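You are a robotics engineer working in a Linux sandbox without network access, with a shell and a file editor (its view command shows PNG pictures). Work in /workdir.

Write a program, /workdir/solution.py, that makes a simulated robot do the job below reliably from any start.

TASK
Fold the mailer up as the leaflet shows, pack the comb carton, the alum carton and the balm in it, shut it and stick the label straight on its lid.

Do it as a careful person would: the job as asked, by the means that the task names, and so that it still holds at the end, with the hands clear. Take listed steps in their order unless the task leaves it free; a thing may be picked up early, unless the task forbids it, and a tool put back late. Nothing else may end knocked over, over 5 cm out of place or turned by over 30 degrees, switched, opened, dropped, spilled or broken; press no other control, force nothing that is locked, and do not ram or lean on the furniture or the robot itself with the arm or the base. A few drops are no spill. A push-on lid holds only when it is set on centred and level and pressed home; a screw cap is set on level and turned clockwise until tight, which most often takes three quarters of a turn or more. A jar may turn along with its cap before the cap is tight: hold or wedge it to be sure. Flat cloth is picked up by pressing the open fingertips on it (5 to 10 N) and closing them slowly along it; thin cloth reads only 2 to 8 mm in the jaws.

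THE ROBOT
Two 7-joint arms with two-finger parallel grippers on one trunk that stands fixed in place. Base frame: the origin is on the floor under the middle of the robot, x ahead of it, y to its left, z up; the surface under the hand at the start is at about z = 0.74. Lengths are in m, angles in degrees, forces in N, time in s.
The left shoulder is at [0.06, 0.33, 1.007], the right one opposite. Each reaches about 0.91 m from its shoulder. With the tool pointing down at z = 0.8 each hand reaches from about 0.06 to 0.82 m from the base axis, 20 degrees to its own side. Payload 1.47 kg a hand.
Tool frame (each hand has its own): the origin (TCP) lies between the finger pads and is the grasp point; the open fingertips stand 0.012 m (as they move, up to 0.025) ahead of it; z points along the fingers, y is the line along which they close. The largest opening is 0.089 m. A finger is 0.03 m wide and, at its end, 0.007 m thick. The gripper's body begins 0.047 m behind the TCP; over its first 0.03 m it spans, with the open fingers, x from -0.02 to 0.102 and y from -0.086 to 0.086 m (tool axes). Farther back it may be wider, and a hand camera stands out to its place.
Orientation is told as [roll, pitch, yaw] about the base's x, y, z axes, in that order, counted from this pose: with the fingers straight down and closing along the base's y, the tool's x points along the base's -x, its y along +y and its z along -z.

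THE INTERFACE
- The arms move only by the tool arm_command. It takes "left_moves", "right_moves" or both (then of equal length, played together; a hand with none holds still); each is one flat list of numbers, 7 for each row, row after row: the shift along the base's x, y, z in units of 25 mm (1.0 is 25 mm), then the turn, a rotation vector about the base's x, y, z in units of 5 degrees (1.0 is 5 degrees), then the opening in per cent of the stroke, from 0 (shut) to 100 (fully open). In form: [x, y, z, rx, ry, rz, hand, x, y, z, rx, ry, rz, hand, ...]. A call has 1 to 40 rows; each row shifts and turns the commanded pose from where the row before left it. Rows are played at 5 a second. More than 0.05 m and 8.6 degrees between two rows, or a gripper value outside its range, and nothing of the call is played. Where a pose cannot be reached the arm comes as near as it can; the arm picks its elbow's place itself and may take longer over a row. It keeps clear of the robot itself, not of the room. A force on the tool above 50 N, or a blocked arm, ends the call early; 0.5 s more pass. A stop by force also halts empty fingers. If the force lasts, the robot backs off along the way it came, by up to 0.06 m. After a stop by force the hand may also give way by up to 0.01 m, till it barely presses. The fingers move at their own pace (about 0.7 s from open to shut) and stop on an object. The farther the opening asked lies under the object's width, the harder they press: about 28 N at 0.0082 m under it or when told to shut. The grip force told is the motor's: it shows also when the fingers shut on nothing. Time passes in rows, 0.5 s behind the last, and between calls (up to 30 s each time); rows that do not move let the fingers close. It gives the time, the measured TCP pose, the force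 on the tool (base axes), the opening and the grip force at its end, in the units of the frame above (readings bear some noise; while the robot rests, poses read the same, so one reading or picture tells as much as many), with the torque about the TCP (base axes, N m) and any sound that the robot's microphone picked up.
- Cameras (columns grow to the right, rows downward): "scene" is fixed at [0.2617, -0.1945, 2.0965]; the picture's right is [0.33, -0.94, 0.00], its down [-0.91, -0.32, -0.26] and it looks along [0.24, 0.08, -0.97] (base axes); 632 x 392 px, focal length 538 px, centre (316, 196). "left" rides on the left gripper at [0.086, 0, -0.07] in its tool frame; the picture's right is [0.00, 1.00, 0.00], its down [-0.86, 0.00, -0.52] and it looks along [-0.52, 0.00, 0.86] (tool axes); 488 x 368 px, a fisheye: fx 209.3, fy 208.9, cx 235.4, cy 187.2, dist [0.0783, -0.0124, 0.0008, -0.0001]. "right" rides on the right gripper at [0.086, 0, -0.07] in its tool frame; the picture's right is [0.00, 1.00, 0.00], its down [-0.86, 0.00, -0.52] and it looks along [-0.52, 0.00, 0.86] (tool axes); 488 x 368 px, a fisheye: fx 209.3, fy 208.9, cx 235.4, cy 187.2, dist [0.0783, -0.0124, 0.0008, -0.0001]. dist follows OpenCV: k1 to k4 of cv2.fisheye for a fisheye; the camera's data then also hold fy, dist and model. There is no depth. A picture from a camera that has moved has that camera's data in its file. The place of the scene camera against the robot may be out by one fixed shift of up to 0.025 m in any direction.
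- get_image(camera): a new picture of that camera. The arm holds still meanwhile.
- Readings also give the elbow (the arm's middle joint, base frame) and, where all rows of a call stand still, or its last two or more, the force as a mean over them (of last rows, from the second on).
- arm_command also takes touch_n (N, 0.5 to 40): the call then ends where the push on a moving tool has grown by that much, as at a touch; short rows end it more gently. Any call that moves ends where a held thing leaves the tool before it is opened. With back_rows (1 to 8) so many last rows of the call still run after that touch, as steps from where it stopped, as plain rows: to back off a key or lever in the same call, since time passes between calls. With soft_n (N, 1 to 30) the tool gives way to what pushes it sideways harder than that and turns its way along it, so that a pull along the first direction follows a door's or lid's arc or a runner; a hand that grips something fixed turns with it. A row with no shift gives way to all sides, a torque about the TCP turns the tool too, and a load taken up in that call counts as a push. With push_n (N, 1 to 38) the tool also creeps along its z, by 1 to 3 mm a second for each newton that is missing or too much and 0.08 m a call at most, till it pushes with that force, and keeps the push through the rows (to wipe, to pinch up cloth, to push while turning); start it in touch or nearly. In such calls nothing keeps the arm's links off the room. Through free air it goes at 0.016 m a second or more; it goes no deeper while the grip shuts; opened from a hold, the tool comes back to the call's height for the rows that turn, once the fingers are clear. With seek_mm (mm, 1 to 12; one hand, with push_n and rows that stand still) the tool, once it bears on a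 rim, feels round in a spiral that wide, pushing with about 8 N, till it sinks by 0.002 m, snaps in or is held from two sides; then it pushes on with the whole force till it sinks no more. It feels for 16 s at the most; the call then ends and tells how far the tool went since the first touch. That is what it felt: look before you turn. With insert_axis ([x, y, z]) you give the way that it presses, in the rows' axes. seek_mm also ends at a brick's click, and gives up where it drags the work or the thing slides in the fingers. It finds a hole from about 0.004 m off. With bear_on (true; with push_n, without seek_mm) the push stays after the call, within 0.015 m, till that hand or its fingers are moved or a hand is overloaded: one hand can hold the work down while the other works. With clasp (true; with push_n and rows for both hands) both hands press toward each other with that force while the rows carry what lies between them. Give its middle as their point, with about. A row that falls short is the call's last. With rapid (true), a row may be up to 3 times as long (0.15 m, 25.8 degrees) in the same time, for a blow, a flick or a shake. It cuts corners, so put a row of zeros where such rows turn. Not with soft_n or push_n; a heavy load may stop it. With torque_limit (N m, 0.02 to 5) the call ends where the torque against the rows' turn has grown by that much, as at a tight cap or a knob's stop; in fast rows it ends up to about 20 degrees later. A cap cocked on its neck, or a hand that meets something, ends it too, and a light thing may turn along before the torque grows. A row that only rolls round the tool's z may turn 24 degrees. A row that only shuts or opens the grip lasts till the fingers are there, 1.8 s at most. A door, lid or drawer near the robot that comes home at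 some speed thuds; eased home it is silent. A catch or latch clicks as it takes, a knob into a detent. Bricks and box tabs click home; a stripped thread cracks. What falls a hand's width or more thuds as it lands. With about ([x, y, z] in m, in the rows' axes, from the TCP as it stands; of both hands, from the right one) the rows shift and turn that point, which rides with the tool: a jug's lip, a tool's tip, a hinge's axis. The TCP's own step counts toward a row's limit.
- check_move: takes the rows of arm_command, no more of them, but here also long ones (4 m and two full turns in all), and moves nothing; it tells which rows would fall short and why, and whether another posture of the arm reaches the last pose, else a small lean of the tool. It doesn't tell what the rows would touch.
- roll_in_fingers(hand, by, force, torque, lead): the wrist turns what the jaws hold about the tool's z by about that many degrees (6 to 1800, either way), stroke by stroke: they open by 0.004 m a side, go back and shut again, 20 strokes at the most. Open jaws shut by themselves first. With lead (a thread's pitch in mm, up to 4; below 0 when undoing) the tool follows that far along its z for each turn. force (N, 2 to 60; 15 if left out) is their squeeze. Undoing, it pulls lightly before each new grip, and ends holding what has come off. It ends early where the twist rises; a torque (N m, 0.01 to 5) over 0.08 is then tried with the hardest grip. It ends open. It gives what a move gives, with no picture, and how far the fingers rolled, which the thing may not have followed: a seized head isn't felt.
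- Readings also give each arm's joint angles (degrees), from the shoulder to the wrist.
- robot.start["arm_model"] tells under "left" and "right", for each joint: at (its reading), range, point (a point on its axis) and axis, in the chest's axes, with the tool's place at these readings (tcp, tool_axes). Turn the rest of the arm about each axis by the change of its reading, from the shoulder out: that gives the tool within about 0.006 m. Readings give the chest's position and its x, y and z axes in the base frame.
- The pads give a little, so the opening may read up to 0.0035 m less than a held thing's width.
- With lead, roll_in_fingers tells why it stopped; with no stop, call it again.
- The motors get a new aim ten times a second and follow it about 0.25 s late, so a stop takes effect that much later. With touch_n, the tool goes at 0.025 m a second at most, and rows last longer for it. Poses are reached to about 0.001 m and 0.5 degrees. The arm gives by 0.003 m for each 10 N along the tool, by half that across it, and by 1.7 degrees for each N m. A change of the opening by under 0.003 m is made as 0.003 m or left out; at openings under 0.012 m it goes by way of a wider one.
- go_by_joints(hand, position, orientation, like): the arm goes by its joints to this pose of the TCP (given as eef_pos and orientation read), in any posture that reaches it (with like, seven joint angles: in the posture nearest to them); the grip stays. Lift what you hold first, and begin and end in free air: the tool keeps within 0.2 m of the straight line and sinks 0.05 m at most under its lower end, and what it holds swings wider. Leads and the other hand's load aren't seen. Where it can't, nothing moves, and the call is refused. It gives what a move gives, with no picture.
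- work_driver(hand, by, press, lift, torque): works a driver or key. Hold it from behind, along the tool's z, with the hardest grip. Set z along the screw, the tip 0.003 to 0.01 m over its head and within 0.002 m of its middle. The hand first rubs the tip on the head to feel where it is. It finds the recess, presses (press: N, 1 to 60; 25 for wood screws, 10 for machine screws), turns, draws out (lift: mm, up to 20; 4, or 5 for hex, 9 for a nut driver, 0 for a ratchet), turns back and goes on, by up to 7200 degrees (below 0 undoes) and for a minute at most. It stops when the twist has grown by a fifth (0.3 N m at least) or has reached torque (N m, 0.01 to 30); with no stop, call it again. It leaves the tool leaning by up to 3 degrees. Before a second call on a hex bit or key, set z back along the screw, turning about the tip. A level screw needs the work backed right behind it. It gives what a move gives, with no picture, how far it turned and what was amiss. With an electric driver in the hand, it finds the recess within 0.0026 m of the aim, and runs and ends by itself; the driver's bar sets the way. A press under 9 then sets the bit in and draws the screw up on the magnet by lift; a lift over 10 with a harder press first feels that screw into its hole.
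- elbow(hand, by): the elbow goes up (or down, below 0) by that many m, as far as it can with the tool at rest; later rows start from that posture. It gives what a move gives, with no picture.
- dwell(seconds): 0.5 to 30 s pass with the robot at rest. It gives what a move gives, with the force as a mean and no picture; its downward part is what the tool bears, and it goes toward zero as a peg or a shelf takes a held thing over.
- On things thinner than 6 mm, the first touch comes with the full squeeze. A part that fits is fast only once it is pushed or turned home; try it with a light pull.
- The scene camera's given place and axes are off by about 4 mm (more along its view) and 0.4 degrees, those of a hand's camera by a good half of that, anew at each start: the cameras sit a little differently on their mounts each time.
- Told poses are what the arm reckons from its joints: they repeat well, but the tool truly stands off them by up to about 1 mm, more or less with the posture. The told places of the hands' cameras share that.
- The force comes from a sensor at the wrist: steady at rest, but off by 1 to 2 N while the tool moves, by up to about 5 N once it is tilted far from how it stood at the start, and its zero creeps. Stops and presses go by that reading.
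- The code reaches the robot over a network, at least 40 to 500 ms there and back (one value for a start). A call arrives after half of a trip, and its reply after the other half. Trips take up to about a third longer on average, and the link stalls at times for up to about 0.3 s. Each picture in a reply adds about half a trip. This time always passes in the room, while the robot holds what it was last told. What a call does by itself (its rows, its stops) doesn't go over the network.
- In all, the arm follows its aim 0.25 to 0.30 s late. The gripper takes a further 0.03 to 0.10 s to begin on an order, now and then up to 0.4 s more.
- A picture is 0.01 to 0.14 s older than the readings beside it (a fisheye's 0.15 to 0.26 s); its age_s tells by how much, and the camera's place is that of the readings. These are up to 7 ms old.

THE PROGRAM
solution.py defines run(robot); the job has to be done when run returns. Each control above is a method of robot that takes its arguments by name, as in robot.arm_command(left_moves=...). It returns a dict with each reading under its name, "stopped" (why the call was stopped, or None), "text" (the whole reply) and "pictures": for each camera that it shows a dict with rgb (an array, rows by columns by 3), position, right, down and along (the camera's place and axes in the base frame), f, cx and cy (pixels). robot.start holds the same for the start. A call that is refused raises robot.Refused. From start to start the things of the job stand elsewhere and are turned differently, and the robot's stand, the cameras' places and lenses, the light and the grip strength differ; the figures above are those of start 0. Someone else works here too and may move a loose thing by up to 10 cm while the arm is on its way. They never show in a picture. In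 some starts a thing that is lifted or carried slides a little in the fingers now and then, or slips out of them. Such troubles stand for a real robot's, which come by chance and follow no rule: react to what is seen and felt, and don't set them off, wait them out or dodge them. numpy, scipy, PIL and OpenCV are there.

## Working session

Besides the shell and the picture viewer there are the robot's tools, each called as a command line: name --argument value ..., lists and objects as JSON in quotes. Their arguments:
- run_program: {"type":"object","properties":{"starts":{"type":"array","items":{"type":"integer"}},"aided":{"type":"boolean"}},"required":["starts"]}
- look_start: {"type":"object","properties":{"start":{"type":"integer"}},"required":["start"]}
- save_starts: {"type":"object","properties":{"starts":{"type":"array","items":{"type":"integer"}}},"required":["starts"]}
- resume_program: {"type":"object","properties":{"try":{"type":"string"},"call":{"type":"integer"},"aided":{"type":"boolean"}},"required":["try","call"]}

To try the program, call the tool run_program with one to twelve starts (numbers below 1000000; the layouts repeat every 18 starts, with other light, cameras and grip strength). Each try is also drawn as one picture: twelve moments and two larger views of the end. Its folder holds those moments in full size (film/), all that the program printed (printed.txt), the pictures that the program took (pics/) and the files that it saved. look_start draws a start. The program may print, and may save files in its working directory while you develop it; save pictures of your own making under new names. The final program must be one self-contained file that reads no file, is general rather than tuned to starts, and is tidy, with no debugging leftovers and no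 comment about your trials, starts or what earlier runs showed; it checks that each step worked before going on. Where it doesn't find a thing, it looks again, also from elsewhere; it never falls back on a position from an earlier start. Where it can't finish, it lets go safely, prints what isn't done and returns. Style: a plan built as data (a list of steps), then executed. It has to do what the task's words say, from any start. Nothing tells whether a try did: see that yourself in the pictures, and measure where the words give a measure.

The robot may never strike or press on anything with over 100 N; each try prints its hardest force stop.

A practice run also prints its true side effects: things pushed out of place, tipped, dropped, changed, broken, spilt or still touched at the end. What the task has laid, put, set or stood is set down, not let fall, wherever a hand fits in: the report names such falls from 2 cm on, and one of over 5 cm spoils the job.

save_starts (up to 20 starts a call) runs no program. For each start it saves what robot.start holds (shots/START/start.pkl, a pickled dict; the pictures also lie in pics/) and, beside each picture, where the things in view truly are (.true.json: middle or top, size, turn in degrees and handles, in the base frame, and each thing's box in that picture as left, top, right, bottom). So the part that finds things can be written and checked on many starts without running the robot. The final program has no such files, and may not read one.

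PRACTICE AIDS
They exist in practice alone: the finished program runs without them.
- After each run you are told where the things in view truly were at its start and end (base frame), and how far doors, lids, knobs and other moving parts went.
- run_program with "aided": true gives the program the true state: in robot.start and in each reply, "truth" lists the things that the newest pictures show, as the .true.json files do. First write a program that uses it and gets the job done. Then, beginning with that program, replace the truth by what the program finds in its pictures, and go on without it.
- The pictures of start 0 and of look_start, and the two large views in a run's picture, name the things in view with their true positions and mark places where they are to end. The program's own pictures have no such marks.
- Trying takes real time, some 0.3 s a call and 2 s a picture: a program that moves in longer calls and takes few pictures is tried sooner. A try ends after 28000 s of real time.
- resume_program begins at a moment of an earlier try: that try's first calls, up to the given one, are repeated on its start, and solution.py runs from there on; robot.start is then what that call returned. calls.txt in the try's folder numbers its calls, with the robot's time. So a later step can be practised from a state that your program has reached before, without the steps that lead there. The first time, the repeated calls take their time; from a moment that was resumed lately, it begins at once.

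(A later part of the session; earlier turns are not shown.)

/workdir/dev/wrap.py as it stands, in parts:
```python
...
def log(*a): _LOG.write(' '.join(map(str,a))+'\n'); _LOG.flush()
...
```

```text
truly, at the start (base frame, m): mailer middle [0.455, 0.028, 0.741], turned 172.0 degrees; comb carton middle [0.41, 0.239, 0.748], turned 85.0 degrees; mailer inside top [0.454, 0.024, 0.743], turned 172.0 degrees; alum carton middle [0.527, 0.183, 0.748], turned -76.0 degrees; balm middle [0.337, 0.201, 0.748], turned 48.0 degrees; label middle [0.482, -0.306, 0.815], turned -127.0 degrees; mailer left lid wing middle [0.529, -0.133, 0.741], turned to 0.0 degrees (shut 90.0, open 0.0); mailer left back ear middle [0.542, -0.06, 0.741], turned to 0.0 degrees (shut 90.0, open 0.0); mailer lid middle [0.434, -0.122, 0.741], turned to -0.0 degrees (shut 90.0, open 0.0); mailer back wall middle [0.444, -0.048, 0.741], turned to -0.0 degrees (shut 90.0, open 0.0); mailer tuck flap middle [0.424, -0.191, 0.741], turned to -0.0 degrees (shut 90.0, open 0.0); mailer left outer wall middle [0.57, 0.012, 0.741], turned to -0.0 degrees (shut 90.0, open 0.0); mailer left wall top middle [0.605, 0.007, 0.741], turned to -0.0 degrees (shut 90.0, open 0.0); mailer left inner wall middle [0.64, 0.002, 0.741], turned to -0.0 degrees (shut 90.0, open 0.0); mailer right lid wing middle [0.34, -0.107, 0.741], turned to 0.0 degrees (shut 90.0, open 0.0); mailer right back ear middle [0.347, -0.033, 0.741], turned to 0.0 degrees (shut 90.0, open 0.0)
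truly, at the end (base frame, m): mailer middle [0.49, 0.005, 0.742], turned -82.0 degrees; comb carton middle [0.401, 0.307, 0.748], turned 85.0 degrees; mailer inside top [0.494, 0.005, 0.743], turned -82.0 degrees; alum carton middle [0.568, 0.257, 0.748], turned -76.0 degrees; balm middle [0.359, 0.415, 0.748], turned 46.0 degrees; label middle [0.482, -0.306, 0.815], turned -127.0 degrees; mailer left lid wing middle [0.575, 0.113, 0.831], turned to 0.0 degrees (shut 90.0, open 0.0); mailer right lid wing middle [0.602, -0.075, 0.832], turned to 1.0 degrees (shut 90.0, open 0.0); mailer tuck flap middle [0.626, 0.024, 0.893], turned to 1.0 degrees (shut 90.0, open 0.0); mailer right front ear middle [0.439, -0.102, 0.762], turned to 0.0 degrees (shut 90.0, open 0.0); mailer left back ear middle [0.536, 0.111, 0.767], turned to -1.1 degrees (shut 90.0, open 0.0); mailer left inner wall middle [0.464, 0.19, 0.742], turned to 0.8 degrees (shut 90.0, open 0.0); mailer right inner wall middle [0.517, -0.18, 0.742], turned to -0.0 degrees (shut 90.0, open 0.0); mailer left wall top middle [0.469, 0.155, 0.742], turned to -0.8 degrees (shut 90.0, open 0.0); mailer right wall top middle [0.512, -0.146, 0.742], turned to -0.0 degrees (shut 90.0, open 0.0); mailer left front ear middle [0.411, 0.093, 0.762], turned to 1.3 degrees (shut 90.0, open 0.0)
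truly, parts that move: mailer left lid wing turns from 90 (shut) to 0 (open) degrees: 0 at the start, 0 to 0 on the way, 0 at the end; mailer left back ear turns from 90 (shut) to 0 (open) degrees: 0 at the start, -1.3 to 0 on the way, -1.1 at the end; mailer lid turns from 90 (shut) to 0 (open) degrees: -0 at the start, -0.8 to 14.7 on the way, 0.2 at the end; mailer back wall turns from 90 (shut) to 0 (open) degrees: -0 at the start, -0 to 64.3 on the way, 58.1 at the end; mailer tuck flap turns from 90 (shut) to 0 (open) degrees: -0 at the start, -0 to 1.4 on the way, 1 at the end; mailer left outer wall turns from 90 (shut) to 0 (open) degrees: -0 at the start, -0.1 to 0.9 on the way, 0.1 at the end; mailer left wall top turns from 90 (shut) to 0 (open) degrees: -0 at the start, -0.9 to -0 on the way, -0.8 at the end; mailer left inner wall turns from 90 (shut) to 0 (open) degrees: -0 at the start, -0 to 1.1 on the way, 0.8 at the end

start 23: the program ran to its end; ended at 1003 s after 639 calls; force stops 0; side effects: none; picture: runs/062_start23/film.png
truly, at the start (base frame, m): mailer middle [0.469, 0.035, 0.741], turned 113.0 degrees; comb carton middle [0.416, 0.347, 0.748], turned 124.0 degrees; mailer inside top [0.465, 0.033, 0.743], turned 113.0 degrees; alum carton middle [0.305, 0.282, 0.748], turned 130.0 degrees; balm middle [0.281, 0.175, 0.748], turned -12.0 degrees; label middle [0.317, -0.242, 0.815], turned -68.0 degrees; label feeder middle [0.374, -0.219, 0.777], turned -68.0 degrees; mailer left lid wing middle [0.37, -0.111, 0.741], turned to 0.0 degrees (shut 90.0, open 0.0); mailer left back ear middle [0.44, -0.085, 0.741], turned to 0.0 degrees (shut 90.0, open 0.0); mailer lid middle [0.331, -0.024, 0.741], turned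 to -0.0 degrees (shut 90.0, open 0.0); mailer right inner wall middle [0.396, 0.207, 0.741], turned to -0.0 degrees (shut 90.0, open 0.0); mailer back wall middle [0.399, 0.005, 0.741], turned to -0.0 degrees (shut 90.0, open 0.0); mailer right wall top middle [0.409, 0.175, 0.741], turned to -0.0 degrees (shut 90.0, open 0.0); mailer tuck flap middle [0.266, -0.052, 0.741], turned to -0.0 degrees (shut 90.0, open 0.0); mailer left outer wall middle [0.515, -0.072, 0.741], turned to -0.0 degrees (shut 90.0, open 0.0); mailer right outer wall middle [0.423, 0.142, 0.741], turned to -0.0 degrees (shut 90.0, open 0.0)
truly, at the end (base frame, m): mailer middle [0.505, 0.115, 0.741], turned -83.0 degrees; comb carton middle [0.417, 0.422, 0.748], turned 123.0 degrees; mailer inside top [0.509, 0.116, 0.743], turned -83.0 degrees; alum carton middle [0.319, 0.503, 0.748], turned 130.0 degrees; balm middle [0.524, 0.382, 0.748], turned -12.0 degrees; label middle [0.317, -0.242, 0.815], turned -68.0 degrees; mailer left lid wing middle [0.529, 0.215, 0.846], turned to 1.0 degrees (shut 90.0, open 0.0); mailer right lid wing middle [0.553, 0.026, 0.846], turned to 1.0 degrees (shut 90.0, open 0.0); mailer tuck flap middle [0.528, 0.118, 0.917], turned to 0.8 degrees (shut 90.0, open 0.0); mailer left wall top middle [0.494, 0.195, 0.807], turned to 86.3 degrees (shut 90.0, open 0.0); mailer right wall top middle [0.515, 0.036, 0.807], turned to 84.5 degrees (shut 90.0, open 0.0); mailer lid middle [0.541, 0.12, 0.848], turned to 11.4 degrees (shut 90.0, open 0.0); mailer left outer wall middle [0.494, 0.198, 0.774], turned to 89.6 degrees (shut 90.0, open 0.0); mailer left inner wall middle [0.495, 0.191, 0.775], turned to 93.0 degrees (shut 90.0, open 0.0); mailer right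 outer wall middle [0.516, 0.033, 0.774], turned to 89.6 degrees (shut 90.0, open 0.0); mailer right inner wall middle [0.515, 0.04, 0.776], turned to 94.8 degrees (shut 90.0, open 0.0)
truly, parts that move: mailer left lid wing turns from 90 (shut) to 0 (open) degrees: 0 at the start, -0.1 to 1.3 on the way, 1 at the end; mailer left back ear turns from 90 (shut) to 0 (open) degrees: 0 at the start, -0.3 to 90 on the way, 89.3 at the end; mailer lid turns from 90 (shut) to 0 (open) degrees: -0 at the start, -0 to 19.8 on the way, 11.4 at the end; mailer right inner wall turns from 90 (shut) to 0 (open) degrees: -0 at the start, -0 to 109.3 on the way, 94.8 at the end; mailer back wall turns from 90 (shut) to 0 (open) degrees: -0 at the start, -0 to 89.3 on the way, 89.2 at the end; mailer right wall top turns from 90 (shut) to 0 (open) degrees: -0 at the start, -0 to 99.3 on the way, 84.5 at the end; mailer tuck flap turns from 90 (shut) to 0 (open) degrees: -0 at the start, -0.2 to 1.4 on the way, 0.8 at the end; mailer left outer wall turns from 90 (shut) to 0 (open) degrees: -0 at the start, -0.1 to 90.4 on the way, 89.6 at the end

start 24: the program ran to its end; ended at 430 s after 268 calls; force stops 0; side effects: none; picture: runs/062_start24/film.png
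truly, at the start (base frame, m): mailer middle [0.312, -0.038, 0.741], turned -110.0 degrees; comb carton middle [0.552, 0.299, 0.748], turned -99.0 degrees; mailer inside top [0.315, -0.04, 0.743], turned -110.0 degrees; alum carton middle [0.346, 0.379, 0.748], turned -59.0 degrees; balm middle [0.348, 0.264, 0.748], turned -23.0 degrees; label middle [0.284, -0.361, 0.815], turned -81.0 degrees; mailer lid middle [0.453, -0.089, 0.741], turned to -0.0 degrees (shut 90.0, open 0.0); mailer left lid wing middle [0.484, 0.001, 0.741], turned to 0.0 degrees (shut 90.0, open 0.0); mailer back wall middle [0.383, -0.064, 0.741], turned to -0.0 degrees (shut 90.0, open 0.0); mailer tuck flap middle [0.519, -0.113, 0.741], turned to -0.0 degrees (shut 90.0, open 0.0); mailer left back ear middle [0.415, 0.029, 0.741], turned to 0.0 degrees (shut 90.0, open 0.0); mailer right lid wing middle [0.419, -0.179, 0.741], turned to 0.0 degrees (shut 90.0, open 0.0); mailer right back ear middle [0.348, -0.156, 0.741], turned to 0.0 degrees (shut 90.0, open 0.0); mailer left outer wall middle [0.351, 0.071, 0.741], turned to -0.0 degrees (shut 90.0, open 0.0); mailer left wall top middle [0.363, 0.105, 0.741], turned to -0.0 degrees (shut 90.0, open 0.0); mailer left inner wall middle [0.375, 0.137, 0.741], turned to -0.0 degrees (shut 90.0, open 0.0)
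truly, at the end (base frame, m): mailer middle [0.461, 0.003, 0.742], turned -81.0 degrees; comb carton middle [0.552, 0.299, 0.748], turned -99.0 degrees; mailer inside top [0.465, 0.004, 0.743], turned -81.0 degrees; alum carton middle [0.346, 0.379, 0.748], turned -59.0 degrees; balm middle [0.348, 0.264, 0.748], turned -23.0 degrees; label middle [0.284, -0.361, 0.815], turned -81.0 degrees; mailer left lid wing middle [0.545, 0.113, 0.831], turned to -0.0 degrees (shut 90.0, open 0.0); mailer right lid wing middle [0.575, -0.075, 0.831], turned to 1.1 degrees (shut 90.0, open 0.0); mailer tuck flap middle [0.598, 0.025, 0.892], turned to 1.1 degrees (shut 90.0, open 0.0); mailer right front ear middle [0.412, -0.105, 0.762], turned to 0.0 degrees (shut 90.0, open 0.0); mailer left back ear middle [0.505, 0.11, 0.767], turned to -1.1 degrees (shut 90.0, open 0.0); mailer left inner wall middle [0.432, 0.188, 0.742], turned to 0.6 degrees (shut 90.0, open 0.0); mailer left wall top middle [0.437, 0.153, 0.742], turned to -0.7 degrees (shut 90.0, open 0.0); mailer right inner wall middle [0.491, -0.181, 0.742], turned to -0.0 degrees (shut 90.0, open 0.0); mailer right wall top middle [0.486, -0.147, 0.742], turned to -0.0 degrees (shut 90.0, open 0.0); mailer left front ear middle [0.381, 0.09, 0.762], turned to 1.2 degrees (shut 90.0, open 0.0)
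truly, parts that move: mailer lid turns from 90 (shut) to 0 (open) degrees: -0 at the start, -0.8 to 14.5 on the way, 0.3 at the end; mailer left lid wing turns from 90 (shut) to 0 (open) degrees: 0 at the start, 0 to 0 on the way, -0 at the end; mailer back wall turns from 90 (shut) to 0 (open) degrees: -0 at the start, -0 to 64.4 on the way, 57.6 at the end; mailer tuck flap turns from 90 (shut) to 0 (open) degrees: -0 at the start, -0 to 1.4 on the way, 1.1 at the end; mailer left back ear turns from 90 (shut) to 0 (open) degrees: 0 at the start, -1.3 to 0 on the way, -1.1 at the end; mailer right lid wing turns from 90 (shut) to 0 (open) degrees: 0 at the start, 0 to 5.8 on the way, 1.1 at the end; mailer right back ear turns from 90 (shut) to 0 (open) degrees: 0 at the start, -1.3 to 0 on the way, -1.2 at the end; mailer left outer wall turns from 90 (shut) to 0 (open) degrees: -0 at the start, -0.1 to 1.2 on the way, 0.1 at the end

start 26: the program ran to its end; ended at 1036 s after 735 calls; force stops 0; side effects: none; picture: runs/062_start26/film.png
truly, at the start (base frame, m): mailer middle [0.319, 0.104, 0.741], turned -110.0 degrees; comb carton middle [0.58, 0.261, 0.748], turned -121.0 degrees; mailer inside top [0.323, 0.102, 0.743], turned -110.0 degrees; alum carton middle [0.398, 0.35, 0.748], turned 32.0 degrees; balm middle [0.326, 0.436, 0.748], turned -137.0 degrees; label middle [0.326, -0.299, 0.815], turned -97.0 degrees; mailer leaflet middle [0.724, -0.038, 0.873], turned -106.0 degrees; mailer tuck flap middle [0.528, 0.03, 0.741], turned to -0.0 degrees (shut 90.0, open 0.0); mailer right lid wing middle [0.428, -0.036, 0.741], turned to 0.0 degrees (shut 90.0, open 0.0); mailer lid middle [0.461, 0.053, 0.741], turned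 to -0.0 degrees (shut 90.0, open 0.0); mailer right back ear middle [0.356, -0.014, 0.741], turned to 0.0 degrees (shut 90.0, open 0.0); mailer back wall middle [0.391, 0.078, 0.741], turned to -0.0 degrees (shut 90.0, open 0.0); mailer left lid wing middle [0.492, 0.144, 0.741], turned to 0.0 degrees (shut 90.0, open 0.0); mailer left back ear middle [0.422, 0.172, 0.741], turned to 0.0 degrees (shut 90.0, open 0.0); mailer left inner wall middle [0.382, 0.28, 0.741], turned to -0.0 degrees (shut 90.0, open 0.0); mailer right outer wall middle [0.281, -0.006, 0.741], turned to -0.0 degrees (shut 90.0, open 0.0)
truly, at the end (base frame, m): mailer middle [0.412, 0.089, 0.741], turned -99.0 degrees; balm middle [0.406, 0.063, 0.766], turned -116.0 degrees; label middle [0.419, 0.069, 0.832], turned -97.0 degrees; mailer right wall top middle [0.399, 0.01, 0.807], turned to 85.5 degrees (shut 90.0, open 0.0); mailer right lid wing middle [0.396, 0.02, 0.812], turned to 93.5 degrees (shut 90.0, open 0.0); mailer left wall top middle [0.425, 0.168, 0.807], turned to 82.5 degrees (shut 90.0, open 0.0); mailer left lid wing middle [0.419, 0.158, 0.812], turned to 97.0 degrees (shut 90.0, open 0.0); mailer tuck flap middle [0.359, 0.098, 0.85], turned to 49.9 degrees (shut 90.0, open 0.0); mailer right outer wall middle [0.398, 0.007, 0.774], turned to 89.6 degrees (shut 90.0, open 0.0); mailer left outer wall middle [0.425, 0.172, 0.774], turned to 89.6 degrees (shut 90.0, open 0.0); mailer right inner wall middle [0.399, 0.014, 0.775], turned to 93.8 degrees (shut 90.0, open 0.0); mailer lid middle [0.42, 0.088, 0.832], turned to 52.2 degrees (shut 90.0, open 0.0); mailer front wall middle [0.369, 0.096, 0.774], turned to 90.9 degrees (shut 90.0, open 0.0); label feeder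 middle [0.386, -0.307, 0.777], turned -97.0 degrees; mailer leaflet middle [0.724, -0.038, 0.873], turned -106.0 degrees
truly, parts that move: mailer tuck flap turns from 90 (shut) to 0 (open) degrees: -0 at the start, -1 to 115.4 on the way, 49.9 at the end; mailer right lid wing turns from 90 (shut) to 0 (open) degrees: 0 at the start, -0.1 to 172 on the way, 93.5 at the end; mailer lid turns from 90 (shut) to 0 (open) degrees: -0 at the start, -12.3 to 86.4 on the way, 52.2 at the end; mailer right back ear turns from 90 (shut) to 0 (open) degrees: 0 at the start, -1.3 to 90.1 on the way, 89.3 at the end; mailer back wall turns from 90 (shut) to 0 (open) degrees: -0 at the start, -0.1 to 91.2 on the way, 91.2 at the end; mailer left lid wing turns from 90 (shut) to 0 (open) degrees: 0 at the start, -2.7 to 172 on the way, 97 at the end; mailer left back ear turns from 90 (shut) to 0 (open) degrees: 0 at the start, -1.3 to 90 on the way, 89.4 at the end; mailer left inner wall turns from 90 (shut) to 0 (open) degrees: -0 at the start, -0 to 110.1 on the way, 96.8 at the end

start 30: the program ran to its end; ended at 311 s after 208 calls; force stops 0; side effects: none; picture: runs/062_start30/film.png
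truly, at the start (base frame, m): mailer middle [0.35, 0.031, 0.741], turned -83.0 degrees; comb carton middle [0.465, 0.235, 0.748], turned 22.0 degrees; mailer inside top [0.354, 0.031, 0.743], turned -83.0 degrees; alum carton middle [0.432, 0.398, 0.748], turned -84.0 degrees; balm middle [0.323, 0.382, 0.748], turned -111.0 degrees; label middle [0.335, -0.263, 0.815], turned -84.0 degrees; mailer back wall middle [0.426, 0.04, 0.741], turned to -0.0 degrees (shut 90.0, open 0.0); mailer lid middle [0.5, 0.048, 0.741], turned to -0.0 degrees (shut 90.0, open 0.0); mailer right back ear middle [0.435, -0.059, 0.741], turned to 0.0 degrees (shut 90.0, open 0.0); mailer right lid wing middle [0.509, -0.047, 0.741], turned to 0.0 degrees (shut 90.0, open 0.0); mailer tuck flap middle [0.57, 0.056, 0.741], turned to -0.0 degrees (shut 90.0, open 0.0); mailer right outer wall middle [0.363, -0.084, 0.741], turned to -0.0 degrees (shut 90.0, open 0.0); mailer left lid wing middle [0.487, 0.143, 0.741], turned to 0.0 degrees (shut 90.0, open 0.0); mailer left back ear middle [0.413, 0.137, 0.741], turned to 0.0 degrees (shut 90.0, open 0.0); mailer right wall top middle [0.367, -0.12, 0.741], turned to -0.0 degrees (shut 90.0, open 0.0); mailer right inner wall middle [0.371, -0.155, 0.741], turned to -0.0 degrees (shut 90.0, open 0.0)
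truly, at the end (base frame, m): mailer middle [0.387, 0.051, 0.741], turned -90.0 degrees; comb carton middle [0.529, 0.474, 0.748], turned 22.0 degrees; mailer inside top [0.391, 0.051, 0.743], turned -90.0 degrees; alum carton middle [0.432, 0.398, 0.748], turned -84.0 degrees; balm middle [0.323, 0.382, 0.748], turned -111.0 degrees; label middle [0.335, -0.263, 0.815], turned -84.0 degrees; mailer right lid wing middle [0.488, -0.045, 0.815], turned to 1.0 degrees (shut 90.0, open 0.0); mailer left lid wing middle [0.489, 0.146, 0.815], turned to 0.0 degrees (shut 90.0, open 0.0); mailer tuck flap middle [0.491, 0.05, 0.887], turned to 1.3 degrees (shut 90.0, open 0.0); label feeder middle [0.396, -0.256, 0.777], turned -84.0 degrees; mailer right inner wall middle [0.386, -0.136, 0.742], turned to -0.3 degrees (shut 90.0, open 0.0); mailer left inner wall middle [0.389, 0.238, 0.742], turned to 0.0 degrees (shut 90.0, open 0.0); mailer right wall top middle [0.386, -0.101, 0.742], turned to -0.1 degrees (shut 90.0, open 0.0); mailer left wall top middle [0.388, 0.203, 0.742], turned to -0.0 degrees (shut 90.0, open 0.0); mailer right back ear middle [0.457, -0.048, 0.757], turned to 0.0 degrees (shut 90.0, open 0.0); mailer left back ear middle [0.458, 0.149, 0.757], turned to 0.8 degrees (shut 90.0, open 0.0)
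truly, parts that move: mailer back wall turns from 90 (shut) to 0 (open) degrees: -0 at the start, -0 to 32 on the way, 30.7 at the end; mailer lid turns from 90 (shut) to 0 (open) degrees: -0 at the start, -0 to 57.5 on the way, 56.7 at the end; mailer right back ear turns from 90 (shut) to 0 (open) degrees: 0 at the start, 0 to 0 on the way, 0 at the end; mailer right lid wing turns from 90 (shut) to 0 (open) degrees: 0 at the start, -0.1 to 5.7 on the way, 1 at the end; mailer tuck flap turns from 90 (shut) to 0 (open) degrees: -0 at the start, -0 to 1.4 on the way, 1.3 at the end; mailer right outer wall turns from 90 (shut) to 0 (open) degrees: -0 at the start, -0 to 0.3 on the way, 0.2 at the end; mailer left lid wing turns from 90 (shut) to 0 (open) degrees: 0 at the start, 0 to 0 on the way, 0 at the end; mailer left back ear turns from 90 (shut) to 0 (open) degrees: 0 at the start, 0 to 0.8 on the way, 0.8 at the end

start 34: the program ran to its end; ended at 516 s after 317 calls; force stops 0; side effects: none; picture: runs/062_start34/film.png
truly, at the start (base frame, m): mailer middle [0.336, 0.134, 0.741], turned -108.0 degrees; comb carton middle [0.608, 0.345, 0.748], turned 3.0 degrees; mailer inside top [0.34, 0.133, 0.743], turned -108.0 degrees; alum carton middle [0.421, 0.384, 0.748], turned 163.0 degrees; balm middle [0.367, 0.495, 0.748], turned 44.0 degrees; label middle [0.324, -0.238, 0.815], turned -73.0 degrees; mailer lid middle [0.479, 0.087, 0.741], turned to -0.0 degrees (shut 90.0, open 0.0); mailer back wall middle [0.409, 0.11, 0.741], turned to -0.0 degrees (shut 90.0, open 0.0); mailer right lid wing middle [0.449, -0.003, 0.741], turned to 0.0 degrees (shut 90.0, open 0.0); mailer tuck flap middle [0.547, 0.065, 0.741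], turned to -0.0 degrees (shut 90.0, open 0.0); mailer right back ear middle [0.376, 0.017, 0.741], turned to 0.0 degrees (shut 90.0, open 0.0); mailer left lid wing middle [0.508, 0.178, 0.741], turned to 0.0 degrees (shut 90.0, open 0.0); mailer left back ear middle [0.438, 0.205, 0.741], turned to 0.0 degrees (shut 90.0, open 0.0); mailer right outer wall middle [0.3, 0.024, 0.741], turned to -0.0 degrees (shut 90.0, open 0.0); mailer left inner wall middle [0.394, 0.312, 0.741], turned to -0.0 degrees (shut 90.0, open 0.0); mailer right wall top middle [0.289, -0.01, 0.741], turned to -0.0 degrees (shut 90.0, open 0.0)
truly, at the end (base frame, m): mailer middle [0.511, 0.079, 0.741], turned -89.0 degrees; comb carton middle [0.608, 0.345, 0.748], turned 3.0 degrees; mailer inside top [0.515, 0.079, 0.743], turned -89.0 degrees; alum carton middle [0.421, 0.384, 0.748], turned 163.0 degrees; balm middle [0.367, 0.495, 0.748], turned 44.0 degrees; label middle [0.324, -0.238, 0.815], turned -73.0 degrees; mailer right lid wing middle [0.615, -0.015, 0.811], turned to 6.1 degrees (shut 90.0, open 0.0); mailer left lid wing middle [0.616, 0.176, 0.811], turned to 0.0 degrees (shut 90.0, open 0.0); mailer tuck flap middle [0.623, 0.081, 0.882], turned to 1.3 degrees (shut 90.0, open 0.0); mailer right inner wall middle [0.513, -0.107, 0.742], turned to 0.0 degrees (shut 90.0, open 0.0); mailer left inner wall middle [0.509, 0.266, 0.742], turned to 0.0 degrees (shut 90.0, open 0.0); mailer right wall top middle [0.512, -0.072, 0.742], turned to -0.1 degrees (shut 90.0, open 0.0); mailer left wall top middle [0.509, 0.231, 0.742], turned to -0.0 degrees (shut 90.0, open 0.0); label feeder middle [0.382, -0.221, 0.777], turned -73.0 degrees; mailer right outer wall middle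 [0.512, -0.037, 0.742], turned to 0.1 degrees (shut 90.0, open 0.0); mailer left outer wall middle [0.509, 0.195, 0.742], turned to 0.0 degrees (shut 90.0, open 0.0)
truly, parts that move: mailer lid turns from 90 (shut) to 0 (open) degrees: -0 at the start, -0 to 60.6 on the way, 58.1 at the end; mailer back wall turns from 90 (shut) to 0 (open) degrees: -0 at the start, -0 to 45.1 on the way, 26.1 at the end; mailer right lid wing turns from 90 (shut) to 0 (open) degrees: 0 at the start, 0 to 20.3 on the way, 6.1 at the end; mailer tuck flap turns from 90 (shut) to 0 (open) degrees: -0 at the start, -3.6 to 1.5 on the way, 1.3 at the end; mailer right back ear turns from 90 (shut) to 0 (open) degrees: 0 at the start, 0 to 0 on the way, -0 at the end; mailer left lid wing turns from 90 (shut) to 0 (open) degrees: 0 at the start, 0 to 0 on the way, 0 at the end; mailer left back ear turns from 90 (shut) to 0 (open) degrees: 0 at the start, 0 to 0.4 on the way, 0.3 at the end; mailer right outer wall turns from 90 (shut) to 0 (open) degrees: -0 at the start, -0 to 0.1 on the way, 0.1 at the end
```

```bash
cd /workdir/dev; cat > brief <<'E'
#!/bin/bash
for d in /workdir/runs/$1*; do s=${d##*start}; echo "# $(basename $d) L$((s%18))"; grep "PRINT\|FAILED\|END\|^wall \|Error\|stuck\|thud" $d/log.txt | sed 's/PRINT Trying to //' | cut -c1-${2:-150}; done
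E
chmod +x brief; ./brief 062
```

```text
# 062_start18 L0
lay the label on the lid: a hand fell short of its pose.
lay the label on the lid: a hand fell short of its pose.
press the label down: a hand fell short of its pose.
press the label down: the label is not on the lid.
press the label down: the label is not on the lid.
FAILED 23 press the label down
wall 18:04 19:01 cpu 131
# 062_start19 L1
fold the front wall up: a hand fell short of its pose.
fold the front wall up: a hand fell short of its pose.
fold the front wall up: a hand fell short of its pose.
FAILED 6 fold the front wall up
wall 18:03 18:18 cpu 62
# 062_start21 L3
start the back wall's crease: the back wall stayed flat.
start the front wall's crease: the mailer does not look as expected.
start the front wall's crease: the finger did not get under the front wall.
start the front wall's crease: the finger did not get under the front wall.
FAILED 5 start the front wall's crease
wall 18:04 18:23 cpu 95
# 062_start22 L4
lay the mailer square to the robot: the load slipped from the fingers.
fold the front wall up: a hand fell short of its pose.
fold the front wall up: a hand fell short of its pose.
fold the front wall up: a hand fell short of its pose.
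FAILED 6 fold the front wall up
wall 18:04 18:22 cpu 91
# 062_start23 L5
pack the comb carton: the mailer does not look as expected.
pack the comb carton: the mailer does not look as expected.
pack the comb carton: the mailer does not look as expected.
FAILED 15 pack the comb carton
wall 18:03 18:39 cpu 109
# 062_start24 L6
fold the front wall up: the front wall sprang back.
fold the front wall up: a hand fell short of its pose.
fold the front wall up: a hand fell short of its pose.
FAILED 6 fold the front wall up
wall 18:04 18:18 cpu 46
# 062_start26 L8
  735 stuck [-1.7,7.3,0.0] 1.6  [412,90,-99] err [-0.4,0.5,-0.0] l=52/91 tf=50/88
END 735 t 1036 max err [7.2,2.9,5.3]
wall 18:04 18:43 cpu 107
# 062_start27 L9
pack the alum carton: the load slipped from the fingers.
  799 stuck [20.8,3.4,0.0] -0.5  [419,112,-95] err [0.5,0.8,0.3] l=92/86
END 799 t 1290 max err [7.2,2.5,5.7]
wall 18:03 18:49 cpu 113
# 062_start29 L11
start the back wall's crease: the back wall stayed flat.
fold the back wall up: stopped in row 4 (right hand): the force on the tool passed its limit at 50 N (the readings are from after the stop); the comma
make room for the front wall: the mailer does not look as expected.
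start the front wall's crease: the finger did not get under the front wall.
start the front wall's crease: the front wall stayed flat.
start the front wall's crease: the finger did not get under the front wall.
FAILED 5 start the front wall's crease
wall 18:04 18:20 cpu 82
# 062_start30 L12
make room for the front wall: the mailer does not look as expected.
make room for the front wall: the mailer does not look as expected.
make room for the front wall: the mailer does not look as expected.
FAILED 4 make room for the front wall
wall 18:04 18:14 cpu 64
# 062_start33 L15
lay the label on the lid: a hand fell short of its pose.
  774 stuck [22.2,2.9,0.0] -5.8  [482,-3,-93] err [1.0,-1.1,0.6]
END 774 t 1215 max err [8.4,3.1,6.8]
wall 18:04 18:48 cpu 128
# 062_start34 L16
start the back wall's crease: the back wall stayed flat.
make room for the front wall: the mailer does not look as expected.
start the front wall's crease: the finger did not get under the front wall.
start the front wall's crease: the finger did not get under the front wall.
start the front wall's crease: the finger did not get under the front wall.
FAILED 5 start the front wall's crease
wall 18:03 18:20 cpu 69
```

```bash
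cd /workdir/dev; for s in 30 34 29 21; do echo "# $s"; sed -n '/<1 bring/,/<4 \|FAILED/p' ../runs/062_start$s/log.txt | grep -v "^     \|NEED\|steer" | cut -c1-130 | head -14; done; for s in 18 19 22 23 24 26 27 33; do echo -n "$s: "; sed -n '/<1 bring/,/<3 /p' ../runs/062_start$s/log.txt | grep -o " bw=[0-9/]*\| l=[-0-9/]*\|stop" | tr -d '\n'; echo; done
```

```text
# 30
  75 <1 bring_to @38 [368,51,-88] err [0.7,-0.9,0.5]
  107 look 222/2 [365,51,-89] err [0.3,-0.9,-0.3] bw=10/12
  107 <2 start_back_wall @75 [365,51,-89] err [0.3,-0.9,-0.3]
  119 look 111/4 [366,52,-89] err [1.0,-0.1,-0.2] bw=21/34 l=13/4
  128 look 48/0 [366,51,-89] err [1.0,-1.4,-0.3] l=13/4
  136 look 137/4 [366,51,-89] err [0.9,-1.3,-0.4] bw=32/76 l=58/4
  136 <3 fold_back_wall @107 [366,51,-89] err [0.9,-1.3,-0.4] bw=32/76 l=58/4
   stop 137 stopped in row 1 (left hand): the held thing left the tool; the commanded pose is now the 
  145 look 169/3 [366,51,-89] err [1.6,-0.6,-0.3] bw=32/76 l=58/4
   stop 151 stopped in row 4 (left hand): the force on the tool changed by as much as was asked; the c
  154 look 131/25 [385,49,-90] err [1.7,-1.8,0.2] bw=31/76 l=57/4
  159 look 170/27 [385,50,-90] err [1.6,-1.1,0.2] bw=31/76 l=57/4
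  165 look 162/26 [385,50,-90] err [1.6,-1.1,0.3] bw=31/76 l=57/4
   stop 173 stopped in row 4 (left hand): the force on the tool changed by as much as was asked; the c
# 34
  57 <1 bring_to @38 [391,95,-90] err [0.2,0.0,0.4]
  73 look 167/2 [391,97,-90] err [-1.0,2.8,0.4]
  86 look 211/4 [390,95,-90] err [0.0,0.4,-0.4] l=8/5
PRINT Trying to start the back wall's crease: the back wall stayed flat.
  98 look 338/0 [388,97,-91] err [-1.5,2.3,0.3] tilt4
  103 look 261/0 [388,98,-91] err [-1.6,2.6,0.2] tilt4
  115 look 164/3 [390,97,-91] err [-0.4,1.7,0.3]
  127 look 198/4 [389,97,-90] err [-0.6,2.5,0.7] bw=13/15 l=16/10 rlw=6/0
  127 <2 start_back_wall @57 [389,97,-90] err [-0.6,2.5,0.7] l=16/10
  139 look 167/1 [390,96,-90] err [-0.4,0.2,-0.0] bw=19/21
  147 look 44/0 [389,95,-90] err [-0.8,-1.3,-0.1] bw=19/37 l=19/15
  155 look 135/9 [390,95,-90] err [-0.2,-1.0,0.0] bw=30/86 l=61/15
  155 <3 fold_back_wall @127 [390,95,-90] err [-0.2,-1.0,0.0] bw=30/86 l=61/15
   stop 156 stopped in row 1 (left hand): the held thing left the tool; the commanded pose is now the 
# 29
  88 <1 bring_to @38 [430,30,-91] err [-0.1,-1.9,0.3]
  105 look 180/5 [429,32,-91] err [-1.6,0.9,0.2]
PRINT Trying to start the back wall's crease: the back wall stayed flat.
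  130 look 345/0 [428,31,-92] err [-1.0,-1.2,-0.6] tilt4
  135 look 274/0 [429,33,-92] err [-0.1,0.5,-1.0] tilt4
  159 look 219/4 [427,33,-92] err [-0.7,1.0,-0.3] bw=15/17
  159 <2 start_back_wall @88 [427,33,-92] err [-0.7,1.0,-0.3] rlw=5/0
   stop 161 stopped in row 4 (right hand): the force on the tool passed its limit at 50 N (the reading
PRINT Trying to fold the back wall up: stopped in row 4 (right hand): the force on the tool passed its limit at 50 N (the readings
  174 look 274/21 [429,32,-92] err [-1.0,-0.4,-0.3] tilt16
  181 look 146/1 [428,32,-92] err [-2.5,0.3,-0.3] bw=15/2 l=12/9 tilt16
  197 look 169/1 [429,31,-92] err [-0.5,-0.4,0.1] bw=23/25
  206 look 52/0 [428,29,-92] err [-0.7,-1.7,-0.1] l=14/10
  214 look 138/1 [429,29,-92] err [-0.2,-1.7,0.1] bw=32/98 l=58/10
# 21
  95 <1 bring_to @38 [316,69,-89] err [1.0,-0.8,-0.4]
  101 look 310/2 [317,71,-90] err [1.7,0.9,-0.6]
PRINT Trying to start the back wall's crease: the back wall stayed flat.
  137 look 370/0 [314,70,-90] err [-0.3,0.5,-0.2] tilt3
  142 look 264/0 [314,72,-90] err [0.2,1.7,-0.4] l=8/7 tilt3
  166 look 160/4 [313,71,-90] err [0.2,0.2,-0.0] bw=12/15 rlw=7/0
  166 <2 start_back_wall @95 [313,71,-90] err [0.2,0.2,-0.0]
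  179 look 141/0 [314,71,-90] err [0.8,0.1,-0.5] l=22/16
  187 look 31/0 [315,70,-89] err [1.8,-0.8,-0.3] l=22/16
  195 look 123/2 [306,72,-92] err [0.6,-0.8,-0.1] bw=19/66 l=60/16
  195 <3 fold_back_wall @166 [306,72,-92] err [0.6,-0.8,-0.1] bw=19/66 l=60/16
   stop 196 stopped in row 1 (left hand): the held thing left the tool; the commanded pose is now the 
  206 look 163/5 [306,71,-92] err [0.9,-1.7,0.3] bw=19/65 l=60/16
  218 look 137/22 [445,48,-86] err [1.5,-0.4,0.0] bw=21/52 l=60/14
18:  bw=14/15 bw=64/65
19:  bw=12/15 bw=26/28 l=6/3 bw=26/37 bw=64/67 l=9/5
22:  bw=14/15 bw=64/65
23:  bw=10/11 l=7/4 bw=22/25 l=11/7 bw=62/64
24:  bw=14/15 bw=64/65
26:  bw=14/14 bw=64/65
27:  bw=14/15 bw=64/65
33:  bw=14/15 bw=64/64
```

```bash
cd /workdir/dev; f(){ grep -A3 "NEED.*fell short" ../runs/062_start$1/log.txt | grep "NEED\|^     $2\|reach" | head -${3:-3} | cut -c1-330; }; for s in 19 22 24; do f $s r; done; sed -n '/<5 /,/NEED/p' ../runs/062_start24/log.txt | cut -c1-150; f 18 r 9; f 33 r; echo; sed -n '/<14 /,$p' ../runs/062_start23/log.txt | cut -c1-150 | head -5; grep "pinched\|click\|<1[23] \|riw=" ../runs/062_start18/log.txt | cut -c1-170; sed -n '/<20 /,/<21/p' ../runs/062_start26/log.txt | cut -c1-150; grep -h "label grasp\|held \[" ../runs/062*/log.txt | cut -c1-50
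```

```text
  NEED 250 a hand fell short of its pose < fly:790 go:727 move:659 play:677
     r [326,-65,938] [-52,-7,107] F [2,-1,-1] w 0.0 q [7,-47,40,174,-44,-8,174]
     ["right hand out of reach, approached as far as the arm can: row 2 (row 2: the arm would meet the robot's body; short by 0.007 m and 0.0 degrees)"]
  NEED 279 a hand fell short of its pose < fly:790 go:727 move:659 play:677
     r [355,-66,935] [-53,-7,107] F [-1,0,0] w 0.0 q [-4,-42,48,173,-32,-16,162]
     ["right hand out of reach, approached as far as the arm can: row 2 (row 2: the arm would meet the robot's body; short by 0.009 m and 0.0 degrees)"]
  NEED 229 a hand fell short of its pose < fly:790 go:727 move:659 play:677
     r [325,-64,935] [-53,-7,108] F [0,-2,2] w 0.0 q [6,-47,41,175,-43,-10,172]
     ["right hand out of reach, approached as far as the arm can: row 2 (row 2: the arm would meet the robot's body; short by 0.01 m and 0.0 degrees)"]
  178 <5 start_front_wall @141 [466,2,-82] err [1.1,0.5,-0.3] fw=42/85
  187 look 163/7 [462,3,-82] err [0.1,0.9,0.3] fw=42/85
  198 look 91/5 [462,2,-82] err [-0.0,0.2,-0.8] fw=42/83
  NEED 206 the front wall sprang back < <module>:74 run:1870 carry_out:1763 fold_front_wall:1243
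  NEED 781 a hand fell short of its pose < fly:789 go:727 move:659 play:677
     r [448,-65,890] [64,8,-36] F [0,0,0] w 0.3 q [-58,-90,92,161,156,95,-175]
     ["right hand out of reach, approached as far as the arm can: row 4 (row 4: the arm would meet the robot's body; short by 0.01 m and 8.0 degrees)"]
  NEED 782 a hand fell short of its pose < shift:730 go:727 move:659 play:677
     r [448,-65,890] [64,8,-36] F [0,1,0] w 0.3 q [-58,-89,92,161,156,95,-175]
     ["right hand out of reach, approached as far as the arm can: row 1 (row 1: the arm would meet the robot's body; short by 0.03 m and 0.0 degrees)"]
  NEED 790 a hand fell short of its pose < fly:789 go:727 move:659 play:677
     r [445,-64,894] [63,7,-37] F [-1,1,1] w 0.3 q [-56,-88,89,161,152,92,-175]
     ["right hand out of reach, approached as far as the arm can: row 32 (row 32: the arm would meet the robot's body; short by 0.006 m and 8.0 degrees)"]
  NEED 721 a hand fell short of its pose < fly:789 go:727 move:659 play:677
     r [451,-65,890] [64,6,-40] F [0,0,0] w 0.3 q [-55,-88,92,161,156,88,-175]
     ["right hand out of reach, approached as far as the arm can: row 4 (row 4: the arm would meet the robot's body; short by 0.008 m and 7.0 degrees)"]

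  493 <14 stand_back_wall @478 [502,108,-93] err [0.8,-1.1,-0.4]
  498 look 143/9 [501,108,-94] err [0.4,-0.9,-0.6] bw=89/90
  510 look 101/17 [502,109,-93] err [1.5,0.2,-0.9] l=17/13 rlw=3/0 tilt2
  524 look 25/17 [502,109,-93] err [0.5,-1.8,-2.9] l=19/13 tilt3
PRINT Trying to pack the comb carton: the mailer does not look as expected.
  474 pinched 9.1 L[4,0,-2] R[-3,0,4] [473,2,-91] err [1.4,-0.4,-0.0] lfe=89/82 lbe=89/80 low=90/50 lwt=71/55 liw=109/50
   heard click at 478
  489 <12 roll_side @460 [473,2,-91] err [-0.4,2.1,-0.0]
  518 pinched 9.1 L[2,0,3] R[-2,1,-3] [473,0,-91] err [-0.9,1.0,0.0] rfe=89/82 rbe=89/82 row=90/50 rwt=70/55 riw=110/50
  532 look 173/0 [473,1,-91] err [-0.7,-0.1,-0.0] rwt=70/86 riw=108/94
  532 <13 roll_side @489 [473,1,-91] err [-0.7,-0.1,-0.0] rwt=70/86 riw=108/94
  547 look 189/0 [474,2,-91] err [0.9,1.4,0.4] rwt=70/86 riw=107/94
  547 <14 stand_back_wall @532 [474,2,-91] err [0.9,1.4,0.4] rwt=70/86 riw=107/94
  553 look 160/0 [473,3,-91] err [0.5,1.6,0.1] bw=90/90 rwt=70/86 riw=107/94
  562 look 145/0 [474,4,-91] err [-0.6,1.8,0.4] rwt=71/86 riw=106/94
  577 look 57/0 [475,4,-91] err [0.5,2.2,0.3] rwt=71/86 riw=105/94
  584 inbox comb carton 0.48 R[-1,2,12] [475,4,-91] err [-2.5,2.2,1.3] rwt=71/86 riw=104/94
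  584 <15 pack @547 [475,4,-91] err [-2.5,2.2,1.3] rwt=71/86 riw=104/94
  635 inbox balm 1.07  [476,0,-94] err [1.2,-0.6,-0.7] rwt=71/86 riw=104/94
  635 <17 pack @612 [476,0,-94] err [1.2,-0.6,-0.7] rwt=71/86 riw=104/94
  644 look 166/0 [475,3,-93] err [0.1,2.0,-0.4] rwt=71/86 riw=104/94
  664 look 158/0 [476,4,-93] err [-0.1,2.0,-0.4] tf=63/63 rwt=76/86 riw=96/94
  684 look 162/0 [477,3,-93] err [0.5,0.8,0.6] rwt=71/86 riw=86/94
  706 look 177/0 [477,5,-94] err [0.4,1.6,-0.1] rwt=71/86 riw=84/94
  714 look 165/0 [478,4,-94] err [0.7,1.4,0.1] rwt=71/86 riw=84/94
  719 look 136/0 [478,4,-94] err [1.1,2.0,0.5] rwt=71/86 riw=83/94
  722 wing 6.6 L[-3,-2,20] R[4,0,0] [478,4,-94] err [0.1,2.0,0.5] rlw=172/0 rwt=72/86 riw=81/94
  724 <20 crease_wing @694 [478,4,-94] err [0.1,2.0,0.5] rlw=102/102 rwt=72/86 riw=81/94
  768 look 179/0 [478,3,-94] err [0.3,1.2,0.4] rlw=111/102 rwt=72/86 riw=83/94
  768 <21 shut_lid @724 [478,3,-94] err [0.3,1.2,0.4] rwt=72/86 riw=83/94
  788 look 181/0 [478,3,-94] err [0.4,0.9,0.2] rwt=72/86 riw=83/94
  797 look 180/0 [478,3,-94] err [0.3,1.0,0.2] rwt=72/86 riw=83/94
  805 look 158/0 [480,2,-94] err [1.6,0.4,0.4] l=79/91 tf=98/88 rwt=72/86 riw=83/94
  805 held [1.9,-4.0,0.0] 0.4  [480,2,-94] err [1.6,0.4,0.4] l=79/91 tf=98/88 rwt=72/86 riw=83/94
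  815 <22 lay_label @768 [480,2,-94] err [15.6,22.4,1.4] l=81/91 llw=103/102 rwt=73/86 riw=84/94
  908 <23 press_label @815 [465,-19,-95] err [-0.4,1.7,0.2] rlw=109/102 rwt=75/86 riw=86/94
  639 <20 crease_wing @608 [416,90,-96] err [0.6,0.1,0.5] rlw=94/102
   stop 643 stopped in row 1 (left hand): the held thing left the tool; the commanded pose is now the 
  683 look 154/0 [420,91,-95] err [-0.2,-0.3,0.0] l=48/91 tf=50/88
  683 <21 shut_lid @639 [420,91,-95] err [-0.2,-0.3,0.0] l=48/91 tf=50/88
  772 label grasp 20 30  [478,3,-94] err [0.3,1.2,
  805 held [1.9,-4.0,0.0] 0.4  [480,2,-94] err [1.
  687 label grasp 20 0  [420,91,-95] err [-0.2,-0.
  700 held [-0.0,-0.9,0.0] -2.5  [421,90,-95] err 
  750 label grasp 20 0  [417,112,-95] err [0.3,1.1
  763 held [-0.3,-1.8,0.0] 1.8  [419,111,-95] err 
  712 label grasp 20 30  [484,2,-97] err [1.2,-0.5
  736 held [-3.6,-1.7,0.0] 1.1  [485,1,-98] err [1
```

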